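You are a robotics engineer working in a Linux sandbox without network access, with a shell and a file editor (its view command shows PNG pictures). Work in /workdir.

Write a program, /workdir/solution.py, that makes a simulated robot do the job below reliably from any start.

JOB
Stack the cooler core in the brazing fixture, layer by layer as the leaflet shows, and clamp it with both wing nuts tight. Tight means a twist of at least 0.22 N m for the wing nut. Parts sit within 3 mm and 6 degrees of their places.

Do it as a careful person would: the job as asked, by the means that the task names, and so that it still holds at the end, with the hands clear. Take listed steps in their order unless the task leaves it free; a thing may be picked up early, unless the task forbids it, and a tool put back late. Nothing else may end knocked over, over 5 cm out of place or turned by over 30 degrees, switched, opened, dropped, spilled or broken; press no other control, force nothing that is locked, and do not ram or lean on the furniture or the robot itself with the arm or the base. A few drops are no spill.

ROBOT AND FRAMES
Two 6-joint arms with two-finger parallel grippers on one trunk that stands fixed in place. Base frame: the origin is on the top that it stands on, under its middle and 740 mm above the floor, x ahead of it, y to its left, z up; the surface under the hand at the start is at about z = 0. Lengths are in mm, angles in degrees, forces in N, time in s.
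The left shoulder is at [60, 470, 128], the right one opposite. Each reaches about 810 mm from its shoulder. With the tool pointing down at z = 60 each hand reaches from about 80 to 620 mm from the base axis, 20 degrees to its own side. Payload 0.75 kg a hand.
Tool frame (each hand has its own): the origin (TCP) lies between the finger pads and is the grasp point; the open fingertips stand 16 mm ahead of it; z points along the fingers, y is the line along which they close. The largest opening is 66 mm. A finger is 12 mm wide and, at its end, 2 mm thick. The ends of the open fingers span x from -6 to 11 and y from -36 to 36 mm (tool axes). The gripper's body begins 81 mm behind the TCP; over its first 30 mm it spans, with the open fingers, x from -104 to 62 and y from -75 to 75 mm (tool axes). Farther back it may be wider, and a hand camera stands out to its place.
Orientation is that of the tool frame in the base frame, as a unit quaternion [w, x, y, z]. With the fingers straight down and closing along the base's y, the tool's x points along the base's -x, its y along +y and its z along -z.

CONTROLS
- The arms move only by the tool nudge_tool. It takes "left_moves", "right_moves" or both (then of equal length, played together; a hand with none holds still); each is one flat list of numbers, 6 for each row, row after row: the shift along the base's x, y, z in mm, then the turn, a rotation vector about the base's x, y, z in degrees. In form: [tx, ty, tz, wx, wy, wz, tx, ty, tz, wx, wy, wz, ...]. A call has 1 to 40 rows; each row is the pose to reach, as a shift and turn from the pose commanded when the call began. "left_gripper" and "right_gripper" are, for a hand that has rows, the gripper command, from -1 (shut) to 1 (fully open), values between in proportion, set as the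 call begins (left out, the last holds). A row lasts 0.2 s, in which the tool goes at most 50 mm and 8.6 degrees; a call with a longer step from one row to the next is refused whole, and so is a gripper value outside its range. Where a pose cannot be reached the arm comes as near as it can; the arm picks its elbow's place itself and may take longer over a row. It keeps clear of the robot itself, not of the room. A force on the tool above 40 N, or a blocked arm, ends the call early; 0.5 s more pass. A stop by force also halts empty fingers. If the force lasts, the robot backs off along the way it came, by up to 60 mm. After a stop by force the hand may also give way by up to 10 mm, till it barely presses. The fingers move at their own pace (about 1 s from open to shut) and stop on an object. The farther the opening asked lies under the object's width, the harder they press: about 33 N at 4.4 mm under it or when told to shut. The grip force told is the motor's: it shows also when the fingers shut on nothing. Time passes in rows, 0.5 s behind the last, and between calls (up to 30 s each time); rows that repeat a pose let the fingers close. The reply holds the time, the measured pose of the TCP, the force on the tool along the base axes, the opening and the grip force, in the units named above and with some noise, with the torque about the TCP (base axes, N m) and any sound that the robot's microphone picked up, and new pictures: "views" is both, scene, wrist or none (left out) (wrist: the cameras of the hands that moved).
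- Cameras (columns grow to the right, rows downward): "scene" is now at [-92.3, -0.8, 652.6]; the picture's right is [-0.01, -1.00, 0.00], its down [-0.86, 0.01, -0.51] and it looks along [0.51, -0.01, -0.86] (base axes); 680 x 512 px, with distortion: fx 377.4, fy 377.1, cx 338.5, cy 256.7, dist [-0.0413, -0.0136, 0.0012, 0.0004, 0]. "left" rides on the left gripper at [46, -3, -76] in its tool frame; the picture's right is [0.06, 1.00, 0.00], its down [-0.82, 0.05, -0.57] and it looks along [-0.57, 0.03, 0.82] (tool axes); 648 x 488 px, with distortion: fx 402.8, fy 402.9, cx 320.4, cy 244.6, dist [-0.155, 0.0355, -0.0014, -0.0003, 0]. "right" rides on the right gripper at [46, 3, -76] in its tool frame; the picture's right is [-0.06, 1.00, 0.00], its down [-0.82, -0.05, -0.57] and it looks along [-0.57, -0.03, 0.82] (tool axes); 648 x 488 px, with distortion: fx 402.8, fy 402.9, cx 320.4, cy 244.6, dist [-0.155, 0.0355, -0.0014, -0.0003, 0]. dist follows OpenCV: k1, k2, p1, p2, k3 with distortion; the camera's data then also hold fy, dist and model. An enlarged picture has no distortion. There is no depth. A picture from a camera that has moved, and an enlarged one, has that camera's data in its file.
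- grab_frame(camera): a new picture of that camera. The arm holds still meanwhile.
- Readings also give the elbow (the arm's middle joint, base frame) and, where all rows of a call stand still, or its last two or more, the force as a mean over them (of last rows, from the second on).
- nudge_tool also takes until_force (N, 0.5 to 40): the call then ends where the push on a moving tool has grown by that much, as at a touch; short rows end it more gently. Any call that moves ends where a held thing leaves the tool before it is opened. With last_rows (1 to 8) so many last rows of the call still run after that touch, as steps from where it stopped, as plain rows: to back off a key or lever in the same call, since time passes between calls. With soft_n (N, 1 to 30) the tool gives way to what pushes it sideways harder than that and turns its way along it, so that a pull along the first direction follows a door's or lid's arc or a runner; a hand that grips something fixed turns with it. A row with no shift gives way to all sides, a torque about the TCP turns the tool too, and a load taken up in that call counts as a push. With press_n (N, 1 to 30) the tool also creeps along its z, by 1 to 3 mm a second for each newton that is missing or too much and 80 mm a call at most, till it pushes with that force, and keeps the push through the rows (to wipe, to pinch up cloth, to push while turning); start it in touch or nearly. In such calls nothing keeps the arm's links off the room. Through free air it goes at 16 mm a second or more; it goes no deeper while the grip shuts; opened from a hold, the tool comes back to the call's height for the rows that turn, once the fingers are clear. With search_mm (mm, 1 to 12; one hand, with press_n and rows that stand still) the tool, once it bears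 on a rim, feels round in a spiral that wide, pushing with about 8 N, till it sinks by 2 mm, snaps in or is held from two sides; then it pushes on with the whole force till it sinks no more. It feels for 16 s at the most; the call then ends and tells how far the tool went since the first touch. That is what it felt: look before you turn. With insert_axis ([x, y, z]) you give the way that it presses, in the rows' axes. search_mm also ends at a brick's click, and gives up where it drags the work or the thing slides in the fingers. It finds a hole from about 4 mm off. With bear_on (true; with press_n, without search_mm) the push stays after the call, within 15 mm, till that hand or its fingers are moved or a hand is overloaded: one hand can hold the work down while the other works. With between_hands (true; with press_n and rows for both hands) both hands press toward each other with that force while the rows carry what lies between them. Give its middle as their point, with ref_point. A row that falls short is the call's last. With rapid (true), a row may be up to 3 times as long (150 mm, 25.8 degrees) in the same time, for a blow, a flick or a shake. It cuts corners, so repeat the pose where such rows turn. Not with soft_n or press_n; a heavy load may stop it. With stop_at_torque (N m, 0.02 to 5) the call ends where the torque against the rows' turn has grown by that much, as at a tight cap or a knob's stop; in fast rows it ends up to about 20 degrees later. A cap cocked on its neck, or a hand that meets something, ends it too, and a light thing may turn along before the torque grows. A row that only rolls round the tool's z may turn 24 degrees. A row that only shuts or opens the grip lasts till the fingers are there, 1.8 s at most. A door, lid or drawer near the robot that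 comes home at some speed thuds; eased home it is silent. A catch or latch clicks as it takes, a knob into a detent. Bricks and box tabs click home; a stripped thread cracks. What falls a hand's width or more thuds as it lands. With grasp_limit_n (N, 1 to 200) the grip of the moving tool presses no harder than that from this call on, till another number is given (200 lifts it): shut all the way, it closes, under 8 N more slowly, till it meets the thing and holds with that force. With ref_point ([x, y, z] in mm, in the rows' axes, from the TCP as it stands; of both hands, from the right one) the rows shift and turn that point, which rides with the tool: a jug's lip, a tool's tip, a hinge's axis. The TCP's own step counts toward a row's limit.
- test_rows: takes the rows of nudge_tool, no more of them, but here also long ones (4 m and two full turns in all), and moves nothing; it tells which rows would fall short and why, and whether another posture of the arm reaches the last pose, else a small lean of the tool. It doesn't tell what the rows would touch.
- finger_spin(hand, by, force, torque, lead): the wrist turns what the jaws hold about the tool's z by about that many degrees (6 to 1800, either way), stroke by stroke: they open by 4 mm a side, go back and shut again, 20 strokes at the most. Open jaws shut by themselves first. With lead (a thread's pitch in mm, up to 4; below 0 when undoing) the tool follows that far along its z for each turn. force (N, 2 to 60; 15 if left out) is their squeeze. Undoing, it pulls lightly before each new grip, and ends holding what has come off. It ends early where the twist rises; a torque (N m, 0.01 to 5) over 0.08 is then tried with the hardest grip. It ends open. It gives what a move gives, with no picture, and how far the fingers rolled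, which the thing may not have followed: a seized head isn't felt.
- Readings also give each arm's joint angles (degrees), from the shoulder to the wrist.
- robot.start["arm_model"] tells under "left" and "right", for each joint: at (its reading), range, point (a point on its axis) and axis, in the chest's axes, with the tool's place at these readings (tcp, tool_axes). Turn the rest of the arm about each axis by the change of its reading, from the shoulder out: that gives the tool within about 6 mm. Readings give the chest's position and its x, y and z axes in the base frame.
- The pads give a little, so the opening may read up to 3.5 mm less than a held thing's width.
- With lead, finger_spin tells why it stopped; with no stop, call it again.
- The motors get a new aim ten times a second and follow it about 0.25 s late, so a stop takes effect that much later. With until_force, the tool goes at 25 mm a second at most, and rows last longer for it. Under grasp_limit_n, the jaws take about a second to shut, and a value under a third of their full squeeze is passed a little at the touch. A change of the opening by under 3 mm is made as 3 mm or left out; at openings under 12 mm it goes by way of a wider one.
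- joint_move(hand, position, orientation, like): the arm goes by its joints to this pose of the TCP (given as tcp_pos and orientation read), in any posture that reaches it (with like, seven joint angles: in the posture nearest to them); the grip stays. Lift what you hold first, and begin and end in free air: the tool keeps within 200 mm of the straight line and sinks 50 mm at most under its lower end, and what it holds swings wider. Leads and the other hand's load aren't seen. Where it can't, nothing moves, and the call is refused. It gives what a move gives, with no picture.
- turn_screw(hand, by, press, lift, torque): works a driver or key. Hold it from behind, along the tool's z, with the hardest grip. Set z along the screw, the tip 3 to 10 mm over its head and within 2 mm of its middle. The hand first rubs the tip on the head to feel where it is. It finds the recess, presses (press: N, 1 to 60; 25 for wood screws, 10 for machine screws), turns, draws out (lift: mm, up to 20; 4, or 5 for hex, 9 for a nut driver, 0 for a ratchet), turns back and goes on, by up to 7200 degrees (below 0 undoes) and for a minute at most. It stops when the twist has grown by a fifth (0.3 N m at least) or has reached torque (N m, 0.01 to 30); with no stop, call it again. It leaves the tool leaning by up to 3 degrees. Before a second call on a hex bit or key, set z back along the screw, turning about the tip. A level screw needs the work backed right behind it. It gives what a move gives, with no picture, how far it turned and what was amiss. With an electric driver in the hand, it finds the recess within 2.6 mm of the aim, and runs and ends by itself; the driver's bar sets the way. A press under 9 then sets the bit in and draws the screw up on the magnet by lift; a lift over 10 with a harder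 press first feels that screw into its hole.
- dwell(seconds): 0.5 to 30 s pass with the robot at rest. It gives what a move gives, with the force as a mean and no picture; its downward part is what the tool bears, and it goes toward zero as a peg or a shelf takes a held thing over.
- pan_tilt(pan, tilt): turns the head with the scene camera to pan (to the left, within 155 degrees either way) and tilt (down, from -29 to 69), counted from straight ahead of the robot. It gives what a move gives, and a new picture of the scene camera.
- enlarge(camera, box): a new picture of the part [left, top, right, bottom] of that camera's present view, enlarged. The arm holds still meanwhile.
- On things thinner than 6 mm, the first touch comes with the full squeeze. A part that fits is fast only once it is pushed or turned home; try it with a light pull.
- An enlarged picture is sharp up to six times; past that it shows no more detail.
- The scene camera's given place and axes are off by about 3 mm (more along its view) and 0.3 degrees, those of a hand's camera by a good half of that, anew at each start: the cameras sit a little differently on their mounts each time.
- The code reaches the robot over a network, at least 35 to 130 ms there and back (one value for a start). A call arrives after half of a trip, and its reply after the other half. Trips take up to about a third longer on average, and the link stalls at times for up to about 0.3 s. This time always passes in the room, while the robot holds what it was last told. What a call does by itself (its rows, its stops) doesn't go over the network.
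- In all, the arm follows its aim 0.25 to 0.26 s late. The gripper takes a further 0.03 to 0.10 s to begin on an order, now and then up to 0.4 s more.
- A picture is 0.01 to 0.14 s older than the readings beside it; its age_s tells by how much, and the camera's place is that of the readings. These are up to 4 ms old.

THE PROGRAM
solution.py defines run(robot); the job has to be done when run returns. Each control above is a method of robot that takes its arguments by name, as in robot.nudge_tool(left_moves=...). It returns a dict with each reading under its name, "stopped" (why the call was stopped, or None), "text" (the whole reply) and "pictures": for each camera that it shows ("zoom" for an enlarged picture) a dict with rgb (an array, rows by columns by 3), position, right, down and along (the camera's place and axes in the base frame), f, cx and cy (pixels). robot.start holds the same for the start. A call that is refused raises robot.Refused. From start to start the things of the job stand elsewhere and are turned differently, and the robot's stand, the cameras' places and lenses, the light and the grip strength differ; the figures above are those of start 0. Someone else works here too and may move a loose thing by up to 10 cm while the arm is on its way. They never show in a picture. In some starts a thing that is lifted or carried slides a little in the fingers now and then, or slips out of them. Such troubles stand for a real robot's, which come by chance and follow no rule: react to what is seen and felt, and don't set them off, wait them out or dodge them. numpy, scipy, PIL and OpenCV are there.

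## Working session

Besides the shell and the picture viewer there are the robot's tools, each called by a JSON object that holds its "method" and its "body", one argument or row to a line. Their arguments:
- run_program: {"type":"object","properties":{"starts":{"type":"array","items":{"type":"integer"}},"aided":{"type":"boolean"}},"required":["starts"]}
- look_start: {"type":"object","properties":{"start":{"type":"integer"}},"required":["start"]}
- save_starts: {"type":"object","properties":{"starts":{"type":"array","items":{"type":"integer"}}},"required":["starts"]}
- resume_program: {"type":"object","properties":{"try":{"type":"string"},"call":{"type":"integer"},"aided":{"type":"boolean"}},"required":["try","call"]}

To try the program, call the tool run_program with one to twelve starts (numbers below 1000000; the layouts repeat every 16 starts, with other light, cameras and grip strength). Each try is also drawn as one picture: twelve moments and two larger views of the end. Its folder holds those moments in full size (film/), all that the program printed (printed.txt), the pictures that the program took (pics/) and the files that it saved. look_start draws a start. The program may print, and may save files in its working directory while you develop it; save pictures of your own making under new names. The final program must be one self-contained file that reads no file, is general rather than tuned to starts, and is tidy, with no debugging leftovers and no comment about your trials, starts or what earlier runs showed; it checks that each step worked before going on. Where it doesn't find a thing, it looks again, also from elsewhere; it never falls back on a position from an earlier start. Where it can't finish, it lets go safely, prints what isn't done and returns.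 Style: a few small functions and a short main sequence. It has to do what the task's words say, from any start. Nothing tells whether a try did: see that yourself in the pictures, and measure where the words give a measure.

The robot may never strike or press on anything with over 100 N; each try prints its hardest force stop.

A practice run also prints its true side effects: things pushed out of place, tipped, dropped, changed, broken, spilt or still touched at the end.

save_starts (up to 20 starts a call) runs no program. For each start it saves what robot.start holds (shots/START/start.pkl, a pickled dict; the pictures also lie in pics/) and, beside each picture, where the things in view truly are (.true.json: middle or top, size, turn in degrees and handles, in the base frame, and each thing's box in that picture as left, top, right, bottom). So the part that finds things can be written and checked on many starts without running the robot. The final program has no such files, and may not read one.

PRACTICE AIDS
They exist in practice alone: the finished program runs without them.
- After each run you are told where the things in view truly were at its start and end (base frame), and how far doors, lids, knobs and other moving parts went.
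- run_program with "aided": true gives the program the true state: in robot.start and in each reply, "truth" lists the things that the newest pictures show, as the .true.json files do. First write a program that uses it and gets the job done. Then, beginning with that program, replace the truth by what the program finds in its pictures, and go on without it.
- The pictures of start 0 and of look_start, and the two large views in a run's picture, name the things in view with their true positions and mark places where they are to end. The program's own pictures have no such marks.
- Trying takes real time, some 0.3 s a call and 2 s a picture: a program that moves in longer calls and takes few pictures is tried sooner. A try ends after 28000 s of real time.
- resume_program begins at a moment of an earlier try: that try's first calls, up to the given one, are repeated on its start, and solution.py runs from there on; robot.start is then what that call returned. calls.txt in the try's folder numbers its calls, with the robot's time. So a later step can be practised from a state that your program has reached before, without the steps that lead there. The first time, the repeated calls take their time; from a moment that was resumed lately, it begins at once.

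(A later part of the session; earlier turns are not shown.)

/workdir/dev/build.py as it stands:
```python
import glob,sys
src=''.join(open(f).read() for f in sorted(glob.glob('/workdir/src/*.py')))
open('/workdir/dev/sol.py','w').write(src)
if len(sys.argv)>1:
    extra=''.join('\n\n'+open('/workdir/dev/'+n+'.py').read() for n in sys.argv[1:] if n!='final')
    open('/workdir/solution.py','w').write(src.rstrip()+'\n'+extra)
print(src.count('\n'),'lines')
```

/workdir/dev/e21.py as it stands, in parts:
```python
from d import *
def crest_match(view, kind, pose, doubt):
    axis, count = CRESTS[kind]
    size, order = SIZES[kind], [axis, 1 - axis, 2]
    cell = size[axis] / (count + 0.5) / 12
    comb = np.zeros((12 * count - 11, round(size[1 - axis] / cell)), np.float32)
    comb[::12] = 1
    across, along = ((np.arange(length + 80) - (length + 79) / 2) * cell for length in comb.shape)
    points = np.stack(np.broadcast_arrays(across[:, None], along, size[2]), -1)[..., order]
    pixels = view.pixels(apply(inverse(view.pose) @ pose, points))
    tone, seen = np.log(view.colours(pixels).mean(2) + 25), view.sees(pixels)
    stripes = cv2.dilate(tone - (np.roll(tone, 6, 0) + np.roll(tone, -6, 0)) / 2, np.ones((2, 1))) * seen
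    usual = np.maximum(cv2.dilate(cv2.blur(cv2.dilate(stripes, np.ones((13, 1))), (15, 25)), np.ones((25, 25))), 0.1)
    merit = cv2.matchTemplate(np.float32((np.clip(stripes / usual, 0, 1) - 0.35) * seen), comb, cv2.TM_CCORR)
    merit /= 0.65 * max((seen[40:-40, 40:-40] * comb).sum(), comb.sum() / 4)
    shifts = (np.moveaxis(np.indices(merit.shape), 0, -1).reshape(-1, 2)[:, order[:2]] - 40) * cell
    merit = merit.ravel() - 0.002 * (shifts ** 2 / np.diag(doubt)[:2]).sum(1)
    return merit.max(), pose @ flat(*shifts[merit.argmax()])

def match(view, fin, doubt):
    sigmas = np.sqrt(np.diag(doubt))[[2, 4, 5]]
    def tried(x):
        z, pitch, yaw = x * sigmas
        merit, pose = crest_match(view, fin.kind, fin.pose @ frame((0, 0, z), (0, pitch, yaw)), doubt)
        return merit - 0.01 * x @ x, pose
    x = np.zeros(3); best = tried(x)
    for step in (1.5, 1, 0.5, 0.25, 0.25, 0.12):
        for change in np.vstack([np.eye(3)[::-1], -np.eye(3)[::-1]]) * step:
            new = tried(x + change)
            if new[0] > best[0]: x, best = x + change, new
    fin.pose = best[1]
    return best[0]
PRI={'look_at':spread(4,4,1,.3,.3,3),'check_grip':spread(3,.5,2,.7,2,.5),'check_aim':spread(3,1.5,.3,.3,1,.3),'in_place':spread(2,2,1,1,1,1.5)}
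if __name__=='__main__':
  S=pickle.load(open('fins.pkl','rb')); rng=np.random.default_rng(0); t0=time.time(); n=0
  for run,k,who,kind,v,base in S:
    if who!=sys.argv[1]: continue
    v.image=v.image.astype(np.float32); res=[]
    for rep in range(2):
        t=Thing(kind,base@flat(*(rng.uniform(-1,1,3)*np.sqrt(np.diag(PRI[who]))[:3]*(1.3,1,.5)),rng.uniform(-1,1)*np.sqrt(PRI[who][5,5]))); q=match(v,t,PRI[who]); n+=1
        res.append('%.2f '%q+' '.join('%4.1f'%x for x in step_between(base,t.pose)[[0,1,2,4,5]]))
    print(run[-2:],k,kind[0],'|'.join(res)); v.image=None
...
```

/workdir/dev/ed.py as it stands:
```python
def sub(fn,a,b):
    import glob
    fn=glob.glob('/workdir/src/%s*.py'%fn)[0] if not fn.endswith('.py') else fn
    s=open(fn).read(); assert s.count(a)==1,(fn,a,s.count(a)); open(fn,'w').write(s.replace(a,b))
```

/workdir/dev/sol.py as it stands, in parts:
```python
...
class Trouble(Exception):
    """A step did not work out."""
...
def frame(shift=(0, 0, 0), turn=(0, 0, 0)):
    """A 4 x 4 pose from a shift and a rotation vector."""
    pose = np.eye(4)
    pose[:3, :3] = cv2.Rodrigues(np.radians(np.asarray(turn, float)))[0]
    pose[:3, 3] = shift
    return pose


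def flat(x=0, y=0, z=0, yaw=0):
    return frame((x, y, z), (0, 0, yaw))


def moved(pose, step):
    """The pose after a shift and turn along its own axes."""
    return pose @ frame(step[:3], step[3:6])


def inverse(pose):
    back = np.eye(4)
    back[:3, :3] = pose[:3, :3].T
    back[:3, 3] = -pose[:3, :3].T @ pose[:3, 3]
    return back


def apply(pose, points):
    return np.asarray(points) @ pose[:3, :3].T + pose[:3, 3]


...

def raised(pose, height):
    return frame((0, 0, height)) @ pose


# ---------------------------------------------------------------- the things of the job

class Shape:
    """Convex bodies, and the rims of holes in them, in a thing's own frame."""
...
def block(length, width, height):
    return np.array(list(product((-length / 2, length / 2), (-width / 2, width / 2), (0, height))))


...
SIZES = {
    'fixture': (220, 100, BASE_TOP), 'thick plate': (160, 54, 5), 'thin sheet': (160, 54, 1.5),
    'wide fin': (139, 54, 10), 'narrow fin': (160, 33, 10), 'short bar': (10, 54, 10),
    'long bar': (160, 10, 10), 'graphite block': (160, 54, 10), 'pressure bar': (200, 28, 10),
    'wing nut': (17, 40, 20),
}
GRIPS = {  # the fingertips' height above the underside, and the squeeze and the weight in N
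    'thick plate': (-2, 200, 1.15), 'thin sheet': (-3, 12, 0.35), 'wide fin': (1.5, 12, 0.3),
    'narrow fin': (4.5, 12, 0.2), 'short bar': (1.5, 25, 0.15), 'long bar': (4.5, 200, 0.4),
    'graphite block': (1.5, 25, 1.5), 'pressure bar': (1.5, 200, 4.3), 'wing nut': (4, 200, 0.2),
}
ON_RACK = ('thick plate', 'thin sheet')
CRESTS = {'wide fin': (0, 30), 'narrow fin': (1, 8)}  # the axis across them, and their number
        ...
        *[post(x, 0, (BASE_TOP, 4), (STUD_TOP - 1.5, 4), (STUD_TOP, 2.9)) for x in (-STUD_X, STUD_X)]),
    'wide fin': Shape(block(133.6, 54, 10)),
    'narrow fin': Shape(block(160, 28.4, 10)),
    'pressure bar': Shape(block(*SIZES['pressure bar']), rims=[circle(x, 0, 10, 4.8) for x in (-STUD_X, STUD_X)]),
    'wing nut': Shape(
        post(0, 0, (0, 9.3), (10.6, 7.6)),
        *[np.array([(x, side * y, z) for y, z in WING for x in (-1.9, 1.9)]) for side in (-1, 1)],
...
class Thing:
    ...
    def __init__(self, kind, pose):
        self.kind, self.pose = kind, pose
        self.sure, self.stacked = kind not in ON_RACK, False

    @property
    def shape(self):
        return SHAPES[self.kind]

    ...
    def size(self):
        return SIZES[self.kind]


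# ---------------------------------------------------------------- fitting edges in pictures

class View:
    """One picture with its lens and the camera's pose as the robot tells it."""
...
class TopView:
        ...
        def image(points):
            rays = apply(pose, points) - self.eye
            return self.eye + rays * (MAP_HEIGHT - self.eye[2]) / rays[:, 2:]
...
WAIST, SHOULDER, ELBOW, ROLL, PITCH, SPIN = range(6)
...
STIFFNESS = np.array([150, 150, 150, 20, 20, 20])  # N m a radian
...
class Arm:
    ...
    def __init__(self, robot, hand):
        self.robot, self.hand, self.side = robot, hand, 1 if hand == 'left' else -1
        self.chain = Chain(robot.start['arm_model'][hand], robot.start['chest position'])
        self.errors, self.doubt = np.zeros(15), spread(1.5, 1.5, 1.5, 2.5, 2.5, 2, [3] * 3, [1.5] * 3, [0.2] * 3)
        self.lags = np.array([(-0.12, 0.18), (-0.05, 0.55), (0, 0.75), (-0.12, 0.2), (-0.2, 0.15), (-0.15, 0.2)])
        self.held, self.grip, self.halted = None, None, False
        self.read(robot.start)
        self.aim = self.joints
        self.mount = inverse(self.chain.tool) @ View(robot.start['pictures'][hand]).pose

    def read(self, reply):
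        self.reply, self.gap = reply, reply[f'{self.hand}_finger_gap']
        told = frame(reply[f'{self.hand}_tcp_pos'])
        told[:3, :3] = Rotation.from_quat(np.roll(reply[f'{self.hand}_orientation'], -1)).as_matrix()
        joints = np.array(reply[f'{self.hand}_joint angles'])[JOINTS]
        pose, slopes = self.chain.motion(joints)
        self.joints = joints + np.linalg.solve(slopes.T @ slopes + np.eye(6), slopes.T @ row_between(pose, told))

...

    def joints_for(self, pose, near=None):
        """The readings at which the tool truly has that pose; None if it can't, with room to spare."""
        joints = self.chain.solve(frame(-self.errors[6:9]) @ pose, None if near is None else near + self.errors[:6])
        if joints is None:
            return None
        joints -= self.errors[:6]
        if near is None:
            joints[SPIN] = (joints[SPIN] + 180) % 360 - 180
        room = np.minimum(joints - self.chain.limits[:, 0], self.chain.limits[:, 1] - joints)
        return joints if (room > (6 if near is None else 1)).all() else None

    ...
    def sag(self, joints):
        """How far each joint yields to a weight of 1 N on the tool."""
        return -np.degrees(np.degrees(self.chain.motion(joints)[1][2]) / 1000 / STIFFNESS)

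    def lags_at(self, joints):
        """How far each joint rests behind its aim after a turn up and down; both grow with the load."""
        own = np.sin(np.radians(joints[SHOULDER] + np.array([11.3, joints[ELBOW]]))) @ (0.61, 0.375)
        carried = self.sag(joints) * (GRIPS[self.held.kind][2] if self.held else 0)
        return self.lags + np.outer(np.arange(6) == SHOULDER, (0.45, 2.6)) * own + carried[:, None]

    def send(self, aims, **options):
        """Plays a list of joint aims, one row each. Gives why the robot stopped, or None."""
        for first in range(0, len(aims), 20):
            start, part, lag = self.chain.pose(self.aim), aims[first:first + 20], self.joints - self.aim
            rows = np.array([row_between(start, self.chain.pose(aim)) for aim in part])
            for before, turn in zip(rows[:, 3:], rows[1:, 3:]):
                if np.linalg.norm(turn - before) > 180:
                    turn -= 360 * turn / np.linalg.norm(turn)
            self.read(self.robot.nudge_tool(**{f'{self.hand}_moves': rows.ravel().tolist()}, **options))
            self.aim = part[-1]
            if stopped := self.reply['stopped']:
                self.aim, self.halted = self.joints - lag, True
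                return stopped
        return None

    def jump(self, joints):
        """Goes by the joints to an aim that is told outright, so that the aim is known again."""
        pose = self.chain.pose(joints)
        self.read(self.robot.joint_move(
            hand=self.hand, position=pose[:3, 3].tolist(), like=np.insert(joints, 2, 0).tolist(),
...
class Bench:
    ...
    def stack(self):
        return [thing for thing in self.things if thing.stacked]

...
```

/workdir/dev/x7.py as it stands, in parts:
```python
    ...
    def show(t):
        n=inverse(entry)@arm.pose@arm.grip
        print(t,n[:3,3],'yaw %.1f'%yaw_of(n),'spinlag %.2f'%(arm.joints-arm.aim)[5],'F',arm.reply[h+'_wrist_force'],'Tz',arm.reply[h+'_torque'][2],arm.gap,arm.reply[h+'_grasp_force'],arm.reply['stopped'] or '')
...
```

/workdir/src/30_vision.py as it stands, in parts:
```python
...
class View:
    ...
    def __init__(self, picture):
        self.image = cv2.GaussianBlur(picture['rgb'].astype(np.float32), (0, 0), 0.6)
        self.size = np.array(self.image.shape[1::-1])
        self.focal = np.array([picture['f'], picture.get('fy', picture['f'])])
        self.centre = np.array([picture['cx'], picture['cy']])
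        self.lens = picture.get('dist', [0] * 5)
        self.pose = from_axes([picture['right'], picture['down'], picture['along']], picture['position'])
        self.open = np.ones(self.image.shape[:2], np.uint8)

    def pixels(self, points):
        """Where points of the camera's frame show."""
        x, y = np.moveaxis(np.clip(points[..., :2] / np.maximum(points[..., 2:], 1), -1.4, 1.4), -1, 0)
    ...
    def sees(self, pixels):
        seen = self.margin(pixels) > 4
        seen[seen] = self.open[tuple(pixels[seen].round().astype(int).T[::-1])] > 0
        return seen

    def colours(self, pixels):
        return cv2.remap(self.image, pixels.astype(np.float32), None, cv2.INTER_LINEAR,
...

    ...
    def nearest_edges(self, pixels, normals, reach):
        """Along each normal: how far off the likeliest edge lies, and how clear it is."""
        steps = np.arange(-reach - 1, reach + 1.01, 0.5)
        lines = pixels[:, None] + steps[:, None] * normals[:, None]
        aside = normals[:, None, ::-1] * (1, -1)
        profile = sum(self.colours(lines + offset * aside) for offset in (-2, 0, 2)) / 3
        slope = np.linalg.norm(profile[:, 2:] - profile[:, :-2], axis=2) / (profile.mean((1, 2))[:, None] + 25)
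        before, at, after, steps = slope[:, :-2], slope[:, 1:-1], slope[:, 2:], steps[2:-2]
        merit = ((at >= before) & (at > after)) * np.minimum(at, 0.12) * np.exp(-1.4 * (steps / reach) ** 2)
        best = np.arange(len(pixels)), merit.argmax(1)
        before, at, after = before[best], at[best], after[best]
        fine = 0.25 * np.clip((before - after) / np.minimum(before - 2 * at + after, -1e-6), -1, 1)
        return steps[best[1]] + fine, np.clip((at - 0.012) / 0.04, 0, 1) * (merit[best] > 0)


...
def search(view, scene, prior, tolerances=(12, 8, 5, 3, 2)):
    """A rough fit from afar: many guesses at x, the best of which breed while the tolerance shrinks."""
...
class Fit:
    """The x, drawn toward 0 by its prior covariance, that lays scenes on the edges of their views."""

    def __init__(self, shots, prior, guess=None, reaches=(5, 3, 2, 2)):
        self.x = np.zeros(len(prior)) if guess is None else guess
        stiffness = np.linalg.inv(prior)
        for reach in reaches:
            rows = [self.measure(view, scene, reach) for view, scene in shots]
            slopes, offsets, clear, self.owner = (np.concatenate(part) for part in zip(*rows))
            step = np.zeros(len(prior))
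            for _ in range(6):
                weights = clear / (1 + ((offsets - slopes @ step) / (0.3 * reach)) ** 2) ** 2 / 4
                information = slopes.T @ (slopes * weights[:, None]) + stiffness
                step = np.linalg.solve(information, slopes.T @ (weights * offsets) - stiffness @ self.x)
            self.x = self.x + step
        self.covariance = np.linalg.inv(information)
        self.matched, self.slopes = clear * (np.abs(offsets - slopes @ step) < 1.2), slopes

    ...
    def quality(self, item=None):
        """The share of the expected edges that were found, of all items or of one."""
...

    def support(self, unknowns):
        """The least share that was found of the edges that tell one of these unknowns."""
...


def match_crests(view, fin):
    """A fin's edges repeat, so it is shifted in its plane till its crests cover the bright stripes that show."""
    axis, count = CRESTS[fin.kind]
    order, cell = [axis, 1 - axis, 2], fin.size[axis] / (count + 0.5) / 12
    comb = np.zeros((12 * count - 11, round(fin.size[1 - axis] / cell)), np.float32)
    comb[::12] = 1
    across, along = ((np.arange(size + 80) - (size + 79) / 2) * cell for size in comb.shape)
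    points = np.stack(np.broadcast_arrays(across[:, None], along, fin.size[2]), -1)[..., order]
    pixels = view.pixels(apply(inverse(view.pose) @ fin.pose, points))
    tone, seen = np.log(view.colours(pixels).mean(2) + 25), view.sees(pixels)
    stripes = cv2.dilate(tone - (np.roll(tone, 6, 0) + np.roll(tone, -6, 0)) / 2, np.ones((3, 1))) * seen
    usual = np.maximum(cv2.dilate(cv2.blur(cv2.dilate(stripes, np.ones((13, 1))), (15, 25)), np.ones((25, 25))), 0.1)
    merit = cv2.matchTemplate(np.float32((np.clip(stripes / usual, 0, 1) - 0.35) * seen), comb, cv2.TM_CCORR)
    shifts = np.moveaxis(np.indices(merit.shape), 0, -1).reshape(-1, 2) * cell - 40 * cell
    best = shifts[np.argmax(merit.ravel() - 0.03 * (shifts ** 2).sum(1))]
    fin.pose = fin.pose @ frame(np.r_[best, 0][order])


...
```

```bash
cd /workdir/dev; cp -r ../src ../dev/src_028; cat > p1.py <<'E'
from ed import sub
import re
# shapes
sub('20','''    'wide fin': Shape(block(133.6, 54, 10)),
    'narrow fin': Shape(block(160, 28.4, 10)),
''','''    'wide fin': Shape(block(133.6, 54, 10)),
    'narrow fin': Shape(block(160, 28.4, 10)),
    'short bar': Shape(block(9.6, 53.6, 9.6) + (0, 0, 0.2)),
    'long bar': Shape(block(159.5, 9.5, 9.5) + (0, 0, 0.25)),
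''')
sub('20','''        self.sure, self.stacked = kind not in ON_RACK, False
''','''        self.sure, self.astray, self.stacked, self.home = kind not in ON_RACK, False, False, pose
''')
# vision
sub('30','''        self.open = np.ones(self.image.shape[:2], np.uint8)
''','''        self.open = np.ones(self.image.shape[:2], np.uint8)
        rows = self.image[::4]
        self.grain = np.median(np.linalg.norm(rows[:, 2:] - rows[:, :-2], axis=2) / (rows[:, 1:-1].mean(2) + 25))
''')
sub('30','np.clip((at - 0.012) / 0.04, 0, 1)','np.clip((at - min(self.grain, 0.04)) / 0.04, 0, 1)')
sub('30','reaches=(5, 3, 2, 2)','reaches=(5, 3, 3)')
sub('30','< 1.2), slopes','< 0.6 * reach), slopes')
s=open('../src/30_vision.py').read()
i=s.index('def match_crests')
s=s[:i]+'''def crest_match(view, kind, pose, doubt):
    """Shifts a fin in its plane till its crests cover the bright stripes that show. Gives how well, and the pose."""
    (axis, count), size = CRESTS[kind], SIZES[kind]
    order, cell = [axis, 1 - axis, 2], size[axis] / (count + 0.5) / 12
    comb = np.zeros((12 * count - 11, round(size[1 - axis] / cell)), np.float32)
    comb[::12] = 1
    across, along = ((np.arange(length + 80) - (length + 79) / 2) * cell for length in comb.shape)
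    points = np.stack(np.broadcast_arrays(across[:, None], along, size[2]), -1)[..., order]
    pixels = view.pixels(apply(inverse(view.pose) @ pose, points))
    tone, seen = np.log(view.colours(pixels).mean(2) + 25), view.sees(pixels)
    stripes = cv2.dilate(tone - (np.roll(tone, 6, 0) + np.roll(tone, -6, 0)) / 2, np.ones((3, 1))) * seen
    usual = np.maximum(cv2.dilate(cv2.blur(cv2.dilate(stripes, np.ones((13, 1))), (15, 25)), np.ones((25, 25))), 0.1)
    merit = cv2.matchTemplate(np.float32((np.clip(stripes / usual, 0, 1) - 0.35) * seen), comb, cv2.TM_CCORR)
    merit /= 0.65 * max((seen[40:-40, 40:-40] * comb).sum(), comb.sum() / 4)
    shifts = (np.indices(merit.shape).reshape(2, -1).T[:, order[:2]] - 40) * cell
    merit = merit.ravel() - 0.002 * (shifts ** 2 / np.diag(doubt)[:2]).sum(1)
    return merit.max(), pose @ flat(*shifts[merit.argmax()])


def locate_fin(view, fin, doubt):
    """Corrects a fin's pose in its plane by its crests, whose edges are too alike to fit. Tells whether it shows."""
    merit, pose = max((crest_match(view, fin.kind, fin.pose @ flat(yaw=yaw), doubt)
                       for yaw in np.arange(-10, 10.1, 0.5) if yaw ** 2 <= 4 * doubt[5, 5]), key=first)
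    if merit > 0.35:
        fin.pose = pose
    return merit > 0.35


def locate(view, thing, doubt, screens=(), must_tell=(0, 1), guesses=None):
    """Corrects a thing's pose, or the best of several guesses at it, by a view.

    Gives the doubt that is left, or None if the thing doesn't show there.
    """
    if thing.kind in CRESTS and not thing.astray:
        return doubt if locate_fin(view, thing, doubt) else None
    back = inverse(view.pose)
    screens = [(other.shape, back @ other.pose, 0) for other in screens if other is not thing]

    def fitted(pose):
        def scene(x):
            return [(thing.shape, back @ moved(pose, x), 1), *screens]
        return Fit([(view, scene)], doubt, search(view, scene, doubt)), pose
    fit, pose = max(map(fitted, guesses or [thing.pose]), key=lambda entry: entry[0].quality())
    if fit.quality() < 0.45 or fit.support(must_tell) < 0.25:
        return None
    thing.pose = moved(pose, fit.x)
    return fit.covariance
'''
open('../src/30_vision.py','w').write(s)
sub('10','''def raised(pose, height):
    return frame((0, 0, height)) @ pose
''','''def raised(pose, height):
    return frame((0, 0, height)) @ pose


def first(entry):
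    return entry[0]
''')
# arm
sub('50','''    def joints_for(self, pose, near=None):
        """The readings at which the tool truly has that pose; None if it can't, with room to spare."""''','''    def joints_for(self, pose, near=None, spare=1):
        """The readings at which the tool truly has that pose; None if it can't, with some degrees to spare."""''')
sub('50','(room > (6 if near is None else 1)).all()','(room > spare).all()')
sub('50','''        own = np.sin(np.radians(joints[SHOULDER] + np.array([11.3, joints[ELBOW]]))) @ (0.61, 0.375)
        carried = self.sag(joints) * (GRIPS[self.held.kind][2] if self.held else 0)
        return self.lags + np.outer(np.arange(6) == SHOULDER, (0.45, 2.6)) * own + carried[:, None]
''','''        carried = self.sag(joints) * (self.held.weight if self.held else 0)
        own = np.outer(np.arange(6) == SHOULDER, (0.04, 0.235)) * self.strain(joints, 0)
        return self.lags + own + carried[:, None]
''')
sub('50','''    def lags_at(self, joints):''','''    def strain(self, joints, weight):
        """The torque on the shoulder, in N m, from the arm itself and a weight on the tool."""
        own = np.sin(np.radians(joints[SHOULDER] + np.array([11.3, joints[ELBOW]]))) @ (6.8, 4.15)
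        return own + weight * np.radians(self.sag(joints)[SHOULDER]) * STIFFNESS[SHOULDER]

    def lags_at(self, joints):''')
sub('50','''            if stopped := self.reply['stopped']:
                self.aim, self.halted = self.joints - lag, True
                return stopped
''','''            if stopped := self.reply['stopped']:
                self.aim, self.halted = self.joints - lag, True
            if self.held and ('left the tool' in (stopped or '') or self.gap < self.hold.width / 2):
                lost, self.held = self.held, None
                lost.astray = True
                raise Trouble(f'the {lost.kind} slipped out of the {self.hand} hand')
            if stopped:
                return stopped
''')
sub('50','self.held, self.grip, self.halted = None, None, False','self.held, self.hold, self.grip, self.halted = None, None, None, False')
sub('20','''        return SIZES[self.kind]
''','''        return SIZES[self.kind]

    @property
    def weight(self):
        return GRIPS[self.kind][2]
''')
E
python3 p1.py && python3 build.py
```

```text
1482 lines
```

```bash
cd /workdir; ls; wc -l src/*; ls dev; cat dev/build.py; cat dev/ed.py
```

```text
dev
pics
runs
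shots
solution.py
src
start0
v.png
v2.png
v3.png
   84 src/10_geometry.py
  132 src/20_shapes.py
  213 src/30_vision.py
  226 src/40_survey.py
  314 src/50_arm.py
  168 src/60_bench.py
  216 src/70_handling.py
   73 src/80_nuts.py
   56 src/90_main.py
 1482 total
a.txt
b.txt
build.py
cache0.pkl
cache1.pkl
cache10.pkl
cache11.pkl
cache12.pkl
cache13.pkl
cache14.pkl
cache15.pkl
cache2.pkl
cache3.pkl
cache4.pkl
cache5.pkl
cache6.pkl
cache7.pkl
cache8.pkl
cache9.pkl
cases.py
d.py
dbg.py
e1.py
e10.py
e11.py
e12.py
e13.py
e14.py
e15.py
e16.py
e17.py
e2.pkl
e2.py
e20.py
e21.py
e22.py
e23.py
e2b.pkl
e3.py
e3b.py
e4.py
e5.py
e6.py
e7.py
e8.py
e9.py
ed.py
exphead.py
kin0.py
m.py
mkfins.py
o0.txt
o1.txt
p1.py
p2.py
p3.py
sol.py
src_028
t1.py
t2.py
t3.py
t3b.py
t4.py
t5.py
t6.py
t7.py
t8.py
t9.py
u.py
vis0.py
x0.py
x1.py
x2.py
x3.py
x4.py
x5.py
x6.py
x7.py
x8.py
import glob,sys
src=''.join(open(f).read() for f in sorted(glob.glob('/workdir/src/*.py')))
open('/workdir/dev/sol.py','w').write(src)
if len(sys.argv)>1:
    extra=''.join('\n\n'+open('/workdir/dev/'+n+'.py').read() for n in sys.argv[1:] if n!='final')
    open('/workdir/solution.py','w').write(src.rstrip()+'\n'+extra)
print(src.count('\n'),'lines')
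def sub(fn,a,b):
    import glob
    fn=glob.glob('/workdir/src/%s*.py'%fn)[0] if not fn.endswith('.py') else fn
    s=open(fn).read(); assert s.count(a)==1,(fn,a,s.count(a)); open(fn,'w').write(s.replace(a,b))
```

```bash
cd /workdir; cat src/10_geometry.py src/20_shapes.py
```

```text
"""Stacks the cooler core in the brazing fixture and clamps it with the two wing nuts.

Things are found by fitting their edges in the pictures. The head camera maps the table; the hand
cameras tie each arm's joint readings to that map. Lengths are in mm, angles in degrees.
"""
from itertools import product

import cv2
import numpy as np
from scipy.optimize import minimize
from scipy.spatial import ConvexHull
from scipy.spatial.transform import Rotation


class Trouble(Exception):
    """A step did not work out."""


# ---------------------------------------------------------------- poses

def frame(shift=(0, 0, 0), turn=(0, 0, 0)):
    """A 4 x 4 pose from a shift and a rotation vector."""
    pose = np.eye(4)
    pose[:3, :3] = cv2.Rodrigues(np.radians(np.asarray(turn, float)))[0]
    pose[:3, 3] = shift
    return pose


def flat(x=0, y=0, z=0, yaw=0):
    return frame((x, y, z), (0, 0, yaw))


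def moved(pose, step):
    """The pose after a shift and turn along its own axes."""
    return pose @ frame(step[:3], step[3:6])


def inverse(pose):
    back = np.eye(4)
    back[:3, :3] = pose[:3, :3].T
    back[:3, 3] = -pose[:3, :3].T @ pose[:3, 3]
    return back


def apply(pose, points):
    return np.asarray(points) @ pose[:3, :3].T + pose[:3, 3]


def turn_of(matrix):
    return Rotation.from_matrix(matrix[:3, :3]).as_rotvec(degrees=True)


def yaw_of(pose):
    return np.degrees(np.arctan2(pose[1, 0], pose[0, 0]))


def step_between(start, end):
    """The shift and turn, along the start's own axes, that leads to the end."""
    change = inverse(start) @ end
    return np.r_[change[:3, 3], turn_of(change)]


def row_between(start, end):
    """The shift and turn, along the base's axes, that leads from start to end."""
    return np.r_[end[:3, 3] - start[:3, 3], turn_of(end[:3, :3] @ start[:3, :3].T)]


def from_axes(axes, position):
    pose = frame(position)
    pose[:3, :3] = Rotation.from_matrix(np.transpose(axes)).as_matrix()
    return pose


def spread(*sigmas):
    return np.diag(np.square(np.hstack(sigmas).astype(float)))


def raised(pose, height):
    return frame((0, 0, height)) @ pose


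def first(entry):
    return entry[0]


# ---------------------------------------------------------------- the things of the job

class Shape:
    """Convex bodies, and the rims of holes in them, in a thing's own frame."""

    def __init__(self, *bodies, rims=()):
        self.bodies, self.planes, edges = bodies, [], []
        for points in bodies:
            hull = ConvexHull(points)
            faces = hull.equations
            self.planes.append(np.unique(faces.round(5), axis=0))
            for i, k in np.ndindex(hull.neighbors.shape):
                j = hull.neighbors[i, k]
                if i < j and faces[i, :3] @ faces[j, :3] < 0.9999:
                    edges.append((*points[np.delete(hull.simplices[i], k)], faces[i], faces[j]))
        for rim in rims:
            top = np.array([0, 0, 1, -rim[0, 2]])
            edges += [(a, b, top, -top) for a, b in zip(rim, np.roll(rim, 1, axis=0))]
        self.starts, self.ends, self.left, self.right = map(np.array, zip(*edges))
        self.sharp = (self.left[:, :3] * self.right[:, :3]).sum(1) < 0.7
        self.points = np.vstack(bodies)
        self.middles = np.array([(body.min(0) + body.max(0)) / 2 for body in bodies])
        self.radii = np.array([np.linalg.norm(np.ptp(body, axis=0)) / 2 for body in bodies])

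    def outline(self, eye, step):
        """Evenly spaced points, with their directions, on the edges that face the eye."""
        left, right = self.left @ np.r_[eye, 1] > 0, self.right @ np.r_[eye, 1] > 0
        shown = (left ^ right) | (left & self.sharp)
        starts, runs = self.starts[shown], (self.ends - self.starts)[shown]
        lengths = np.linalg.norm(runs, axis=1)
        total = np.cumsum(lengths)
        at = np.arange(step / 2, lengths.sum(), step)
        edge = np.searchsorted(total, at)
        along = runs[edge] / lengths[edge, None]
        return starts[edge] + along * (at - (total - lengths)[edge])[:, None], along

    def hides(self, eye, points):
        """Which of the points lie behind the shape, seen from the eye."""
        rays = points - eye
        lengths = np.linalg.norm(rays, axis=1)
        offsets = self.middles - eye
        near = (offsets ** 2).sum(1) - (rays / lengths[:, None] @ offsets.T) ** 2 < self.radii ** 2
        hidden = np.zeros(len(points), bool)
        for planes, mine in zip(self.planes, near.T):
            if mine.any():
                slope = rays[mine] @ planes[:, :3].T + 1e-9
                cut = -(planes @ np.r_[eye, 1] + 0.2) / slope
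                enter = np.where(slope < 0, cut, 0).max(1)
                leave = np.where(slope > 0, cut, 9).min(1)
                hidden[mine] |= (enter < leave) & (enter < 1 - 0.5 / lengths[mine])
        return hidden


def block(length, width, height):
    return np.array(list(product((-length / 2, length / 2), (-width / 2, width / 2), (0, height))))


def circle(x, y, z, radius):
    angles = np.linspace(0, 2 * np.pi, 16, endpoint=False)
    return np.c_[x + radius * np.cos(angles), y + radius * np.sin(angles), np.full(16, z)]


def post(x, y, *rings):
    """A round body through rings of (height, radius)."""
    return np.vstack([circle(x, y, z, radius) for z, radius in rings])


STUD_X, STUD_TOP, PIN_TOP, BASE_TOP, RACK_TOP = 84.75, 93.4, 62.7, 12.0, 12.0
SIZES = {
    'fixture': (220, 100, BASE_TOP), 'thick plate': (160, 54, 5), 'thin sheet': (160, 54, 1.5),
    'wide fin': (139, 54, 10), 'narrow fin': (160, 33, 10), 'short bar': (10, 54, 10),
    'long bar': (160, 10, 10), 'graphite block': (160, 54, 10), 'pressure bar': (200, 28, 10),
    'wing nut': (17, 40, 20),
}
GRIPS = {  # the fingertips' height above the underside, and the squeeze and the weight in N
    'thick plate': (-2, 200, 1.15), 'thin sheet': (-3, 12, 0.35), 'wide fin': (1.5, 12, 0.3),
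    'narrow fin': (4.5, 12, 0.2), 'short bar': (1.5, 25, 0.15), 'long bar': (4.5, 200, 0.4),
    'graphite block': (1.5, 25, 1.5), 'pressure bar': (1.5, 200, 4.3), 'wing nut': (4, 200, 0.2),
}
ON_RACK = ('thick plate', 'thin sheet')
CRESTS = {'wide fin': (0, 30), 'narrow fin': (1, 8)}  # the axis across them, and their number
WING = [(6.2, 2.9), (12.5, 2.9), (20, 13.1), (18.6, 19.2), (12.4, 19.2), (6.2, 10.6)]
SHAPES = {kind: Shape(block(*size)) for kind, size in SIZES.items()} | {
    'fixture': Shape(
        block(*SIZES['fixture']),
        *[post(x, y, (BASE_TOP, 4), (PIN_TOP - 5, 4), (PIN_TOP, 2.1))
          for x, y in product((-52, 52), (-31.75, 31.75))],
        *[post(x, 0, (BASE_TOP, 4), (STUD_TOP - 1.5, 4), (STUD_TOP, 2.9)) for x in (-STUD_X, STUD_X)]),
    'wide fin': Shape(block(133.6, 54, 10)),
    'narrow fin': Shape(block(160, 28.4, 10)),
    'short bar': Shape(block(9.6, 53.6, 9.6) + (0, 0, 0.2)),
    'long bar': Shape(block(159.5, 9.5, 9.5) + (0, 0, 0.25)),
    'pressure bar': Shape(block(*SIZES['pressure bar']), rims=[circle(x, 0, 10, 4.8) for x in (-STUD_X, STUD_X)]),
    'wing nut': Shape(
        post(0, 0, (0, 9.3), (10.6, 7.6)),
        *[np.array([(x, side * y, z) for y, z in WING for x in (-1.9, 1.9)]) for side in (-1, 1)],
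        rims=[circle(0, 0, 10.6, 4.45)]),
}
TIP = np.array([4.1, 0, 15.6])
FINGER = np.array([(-1.05, 0, 15.6), (-21.2, 5.65, -41), (-1.05, 0.1, 15.6), (-21.2, 29.5, -41),
                   (9.25, 0, 15.6), (19.5, 5.65, -41), (9.25, 0.1, 15.6), (19.6, 29.5, -41)])
KNUCKLE = np.array(list(product((-24, 29), (5.6, 45), (-42, -62))))
HAND_CAMERA = np.array(list(product((34, 62), (-15, 15), (-68, -81))))
HAND_RAIL = np.array(list(product((-29, 29), (-70, 70), (-66, -130))))
HAND_BODY = np.array(list(product((-104, 62), (-75, 75), (-81, -160))))


def on_jaws(points, gap):
    """A finger's points, which count from its inner face, for both jaws in the tool's frame."""
    return [(points + (0, gap / 2, 0)) * (1, side, 1) for side in (-1, 1)]


class Thing:
    """A thing of the job. Its frame lies in the middle of its underside, and the jaws close along its y."""

    def __init__(self, kind, pose):
        self.kind, self.pose = kind, pose
        self.sure, self.astray, self.stacked, self.home = kind not in ON_RACK, False, False, pose

    @property
    def shape(self):
        return SHAPES[self.kind]

    @property
    def size(self):
        return SIZES[self.kind]

    @property
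    def weight(self):
        return GRIPS[self.kind][2]
```

```bash
cd /workdir; cat src/30_vision.py
```

```text
# ---------------------------------------------------------------- fitting edges in pictures

class View:
    """One picture with its lens and the camera's pose as the robot tells it."""

    def __init__(self, picture):
        self.image = cv2.GaussianBlur(picture['rgb'].astype(np.float32), (0, 0), 0.6)
        self.size = np.array(self.image.shape[1::-1])
        self.focal = np.array([picture['f'], picture.get('fy', picture['f'])])
        self.centre = np.array([picture['cx'], picture['cy']])
        self.lens = picture.get('dist', [0] * 5)
        self.pose = from_axes([picture['right'], picture['down'], picture['along']], picture['position'])
        self.open = np.ones(self.image.shape[:2], np.uint8)
        rows = self.image[::4]
        self.grain = np.median(np.linalg.norm(rows[:, 2:] - rows[:, :-2], axis=2) / (rows[:, 1:-1].mean(2) + 25))

    def pixels(self, points):
        """Where points of the camera's frame show."""
        x, y = np.moveaxis(np.clip(points[..., :2] / np.maximum(points[..., 2:], 1), -1.4, 1.4), -1, 0)
        k1, k2, p1, p2, _ = self.lens
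        r2 = x * x + y * y
        gain = 1 + k1 * r2 + k2 * r2 * r2 + 2 * p1 * y + 2 * p2 * x
        return np.stack([x * gain + p2 * r2, y * gain + p1 * r2], -1) * self.focal + self.centre

    def margin(self, pixels):
        return np.minimum(pixels, self.size - 1 - pixels).min(-1)

    def sees(self, pixels):
        seen = self.margin(pixels) > 4
        seen[seen] = self.open[tuple(pixels[seen].round().astype(int).T[::-1])] > 0
        return seen

    def colours(self, pixels):
        return cv2.remap(self.image, pixels.astype(np.float32), None, cv2.INTER_LINEAR,
                         borderMode=cv2.BORDER_REPLICATE)

    def cover(self, points, rim):
        """Marks the image of a convex body, and a rim round it, as hidden."""
        ahead = points[points[:, 2] > 5]
        if len(ahead) > 2:
            hull = cv2.convexHull(self.pixels(ahead).round().astype(np.int32))
            cv2.fillConvexPoly(self.open, hull, 0)
            cv2.polylines(self.open, [hull], True, 0, 2 * rim)

    def edge_maps(self):
        """How much of an edge each pixel shows, for eight directions across it."""
        tone = np.log(self.image + 25)
        gx, gy = cv2.Sobel(tone, -1, 1, 0, scale=1 / 8), cv2.Sobel(tone, -1, 0, 1, scale=1 / 8)
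        xx, xy, yy = [cv2.GaussianBlur((a * b).sum(2), (0, 0), 0.8) for a, b in ((gx, gx), (gx, gy), (gy, gy))]
        maps = []
        for angle in np.arange(8) * np.pi / 8:
            c, s = float(np.cos(angle)), float(np.sin(angle))
            across = c * c * xx + 2 * c * s * xy + s * s * yy
            strength = np.sqrt(np.maximum(4 * across - 3 * (xx + yy), 0))
            maps.append(np.clip((strength - 0.012) / 0.05, 0, 1) * self.open)
        return maps

    def nearest_edges(self, pixels, normals, reach):
        """Along each normal: how far off the likeliest edge lies, and how clear it is."""
        steps = np.arange(-reach - 1, reach + 1.01, 0.5)
        lines = pixels[:, None] + steps[:, None] * normals[:, None]
        aside = normals[:, None, ::-1] * (1, -1)
        profile = sum(self.colours(lines + offset * aside) for offset in (-2, 0, 2)) / 3
        slope = np.linalg.norm(profile[:, 2:] - profile[:, :-2], axis=2) / (profile.mean((1, 2))[:, None] + 25)
        before, at, after, steps = slope[:, :-2], slope[:, 1:-1], slope[:, 2:], steps[2:-2]
        merit = ((at >= before) & (at > after)) * np.minimum(at, 0.12) * np.exp(-1.4 * (steps / reach) ** 2)
        best = np.arange(len(pixels)), merit.argmax(1)
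        before, at, after = before[best], at[best], after[best]
        fine = 0.25 * np.clip((before - after) / np.minimum(before - 2 * at + after, -1e-6), -1, 1)
        return steps[best[1]] + fine, np.clip((at - min(self.grain, 0.04)) / 0.04, 0, 1) * (merit[best] > 0)


def expected_edges(view, scene, x, spacing):
    """The edge points that a scene should show: pixels, normals, derivatives by x, and whose they are.

    scene(x) lists (shape, pose in the camera's frame, weight); a weight of 0 only hides the others.
    """
    items = scene(x)
    own, owner, tangents = [], [], []
    for k, (shape, pose, weight) in enumerate(items):
        if weight:
            eye = inverse(pose)[:3, 3]
            points, along = shape.outline(eye, spacing / weight * max(np.linalg.norm(eye), 90) / view.focal[0])
            own.append(points)
            owner.append(np.full(len(points), k))
            tangents.append(along @ pose[:3, :3].T)
    own, owner, tangents = np.vstack(own), np.concatenate(owner), np.vstack(tangents)

    def placed(items):
        poses = np.array([pose for _, pose, _ in items])[owner]
        return np.einsum('nij,nj->ni', poses[:, :3, :3], own) + poses[:, :3, 3]

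    points = placed(items)
    seen = view.sees(view.pixels(points)) & (points[:, 2] > 20)
    for shape, pose, _ in items:
        back = inverse(pose)
        seen[seen] = ~shape.hides(back[:3, 3], apply(back, points[seen]))
    own, owner, points = own[seen], owner[seen], points[seen]
    pixels = view.pixels(points)
    normals = (view.pixels(points + 0.1 * tangents[seen]) - pixels)[:, ::-1] * (-1, 1)
    normals /= np.linalg.norm(normals, axis=1, keepdims=True) + 1e-9
    slopes = np.stack([(view.pixels(placed(scene(x + step))) - pixels) / 0.01 for step in np.eye(len(x)) / 100], -1)
    return pixels, normals, slopes, owner


def search(view, scene, prior, tolerances=(12, 8, 5, 3, 2)):
    """A rough fit from afar: many guesses at x, the best of which breed while the tolerance shrinks."""
    size = len(prior)
    pixels, normals, slopes, _ = expected_edges(view, scene, np.zeros(size), 8)
    if len(pixels) < 10:
        return np.zeros(size)
    random = np.random.default_rng(0)
    some = random.permutation(len(pixels))[:300]
    pixels, normals, slopes = pixels[some], normals[some], slopes[some]
    direction = np.round(np.arctan2(normals[:, 1], normals[:, 0]) / np.pi * 8).astype(int) % 8
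    stiffness, effect = np.linalg.inv(prior), np.einsum('nij,nik->jk', slopes, slopes) / len(slopes)
    guesses = random.normal(size=(4000, size)) @ np.linalg.cholesky(prior).T * 1.3
    sharp = view.edge_maps()
    for tolerance in tolerances:
        disc = cv2.getStructuringElement(cv2.MORPH_ELLIPSE, (tolerance // 2 * 2 + 1,) * 2)
        maps = np.stack([cv2.GaussianBlur(cv2.dilate(m, disc), (0, 0), tolerance / 2) for m in sharp])
        jitter = np.linalg.cholesky(np.linalg.inv(effect * size / tolerance ** 2 + 4 * stiffness))
        for _ in range(2):
            shifts = (guesses @ slopes.reshape(-1, size).T).reshape(len(guesses), -1, 2)
            at = np.clip(pixels + shifts + 0.5, 0, view.size - 1).astype(int)
            merit = maps[direction, at[..., 1], at[..., 0]].mean(1) - 0.003 * (guesses @ stiffness * guesses).sum(1)
            best = guesses[np.argsort(-merit)[:80]]
            guesses = np.vstack([best, np.repeat(best, 20, 0) + random.normal(size=(1600, size)) @ jitter.T])
    return best[0]


class Fit:
    """The x, drawn toward 0 by its prior covariance, that lays scenes on the edges of their views."""

    def __init__(self, shots, prior, guess=None, reaches=(5, 3, 3)):
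        self.x = np.zeros(len(prior)) if guess is None else guess
        stiffness = np.linalg.inv(prior)
        for reach in reaches:
            rows = [self.measure(view, scene, reach) for view, scene in shots]
            slopes, offsets, clear, self.owner = (np.concatenate(part) for part in zip(*rows))
            step = np.zeros(len(prior))
            for _ in range(6):
                weights = clear / (1 + ((offsets - slopes @ step) / (0.3 * reach)) ** 2) ** 2 / 4
                information = slopes.T @ (slopes * weights[:, None]) + stiffness
                step = np.linalg.solve(information, slopes.T @ (weights * offsets) - stiffness @ self.x)
            self.x = self.x + step
        self.covariance = np.linalg.inv(information)
        self.matched, self.slopes = clear * (np.abs(offsets - slopes @ step) < 0.6 * reach), slopes

    def measure(self, view, scene, reach):
        pixels, normals, slopes, owner = expected_edges(view, scene, self.x, 7)
        offsets, clear = view.nearest_edges(pixels, normals, reach) if len(pixels) else (owner, owner)
        return np.einsum('ni,nij->nj', normals, slopes), offsets, clear, owner

    def quality(self, item=None):
        """The share of the expected edges that were found, of all items or of one."""
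        mine = self.matched if item is None else self.matched[self.owner == item]
        return mine.sum() / max(len(mine), 12)

    def support(self, unknowns):
        """The least share that was found of the edges that tell one of these unknowns."""
        telling = self.slopes[:, unknowns] ** 2
        return (self.matched @ telling / (telling.sum(0) + 1)).min()


def crest_match(view, kind, pose, doubt):
    """Shifts a fin in its plane till its crests cover the bright stripes that show. Gives how well, and the pose."""
    (axis, count), size = CRESTS[kind], SIZES[kind]
    order, cell = [axis, 1 - axis, 2], size[axis] / (count + 0.5) / 12
    comb = np.zeros((12 * count - 11, round(size[1 - axis] / cell)), np.float32)
    comb[::12] = 1
    across, along = ((np.arange(length + 80) - (length + 79) / 2) * cell for length in comb.shape)
    points = np.stack(np.broadcast_arrays(across[:, None], along, size[2]), -1)[..., order]
    pixels = view.pixels(apply(inverse(view.pose) @ pose, points))
    tone, seen = np.log(view.colours(pixels).mean(2) + 25), view.sees(pixels)
    stripes = cv2.dilate(tone - (np.roll(tone, 6, 0) + np.roll(tone, -6, 0)) / 2, np.ones((3, 1))) * seen
    usual = np.maximum(cv2.dilate(cv2.blur(cv2.dilate(stripes, np.ones((13, 1))), (15, 25)), np.ones((25, 25))), 0.1)
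    merit = cv2.matchTemplate(np.float32((np.clip(stripes / usual, 0, 1) - 0.35) * seen), comb, cv2.TM_CCORR)
    merit /= 0.65 * max((seen[40:-40, 40:-40] * comb).sum(), comb.sum() / 4)
    shifts = (np.indices(merit.shape).reshape(2, -1).T[:, order[:2]] - 40) * cell
    merit = merit.ravel() - 0.002 * (shifts ** 2 / np.diag(doubt)[:2]).sum(1)
    return merit.max(), pose @ flat(*shifts[merit.argmax()])


def locate_fin(view, fin, doubt):
    """Corrects a fin's pose in its plane by its crests, whose edges are too alike to fit. Tells whether it shows."""
    merit, pose = max((crest_match(view, fin.kind, fin.pose @ flat(yaw=yaw), doubt)
                       for yaw in np.arange(-10, 10.1, 0.5) if yaw ** 2 <= 4 * doubt[5, 5]), key=first)
    if merit > 0.35:
        fin.pose = pose
    return merit > 0.35


def locate(view, thing, doubt, screens=(), must_tell=(0, 1), guesses=None):
    """Corrects a thing's pose, or the best of several guesses at it, by a view.

    Gives the doubt that is left, or None if the thing doesn't show there.
    """
    if thing.kind in CRESTS and not thing.astray:
        return doubt if locate_fin(view, thing, doubt) else None
    back = inverse(view.pose)
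    screens = [(other.shape, back @ other.pose, 0) for other in screens if other is not thing]

    def fitted(pose):
        def scene(x):
            return [(thing.shape, back @ moved(pose, x), 1), *screens]
        return Fit([(view, scene)], doubt, search(view, scene, doubt)), pose
    fit, pose = max(map(fitted, guesses or [thing.pose]), key=lambda entry: entry[0].quality())
    if fit.quality() < 0.45 or fit.support(must_tell) < 0.25:
        return None
    thing.pose = moved(pose, fit.x)
    return fit.covariance
```

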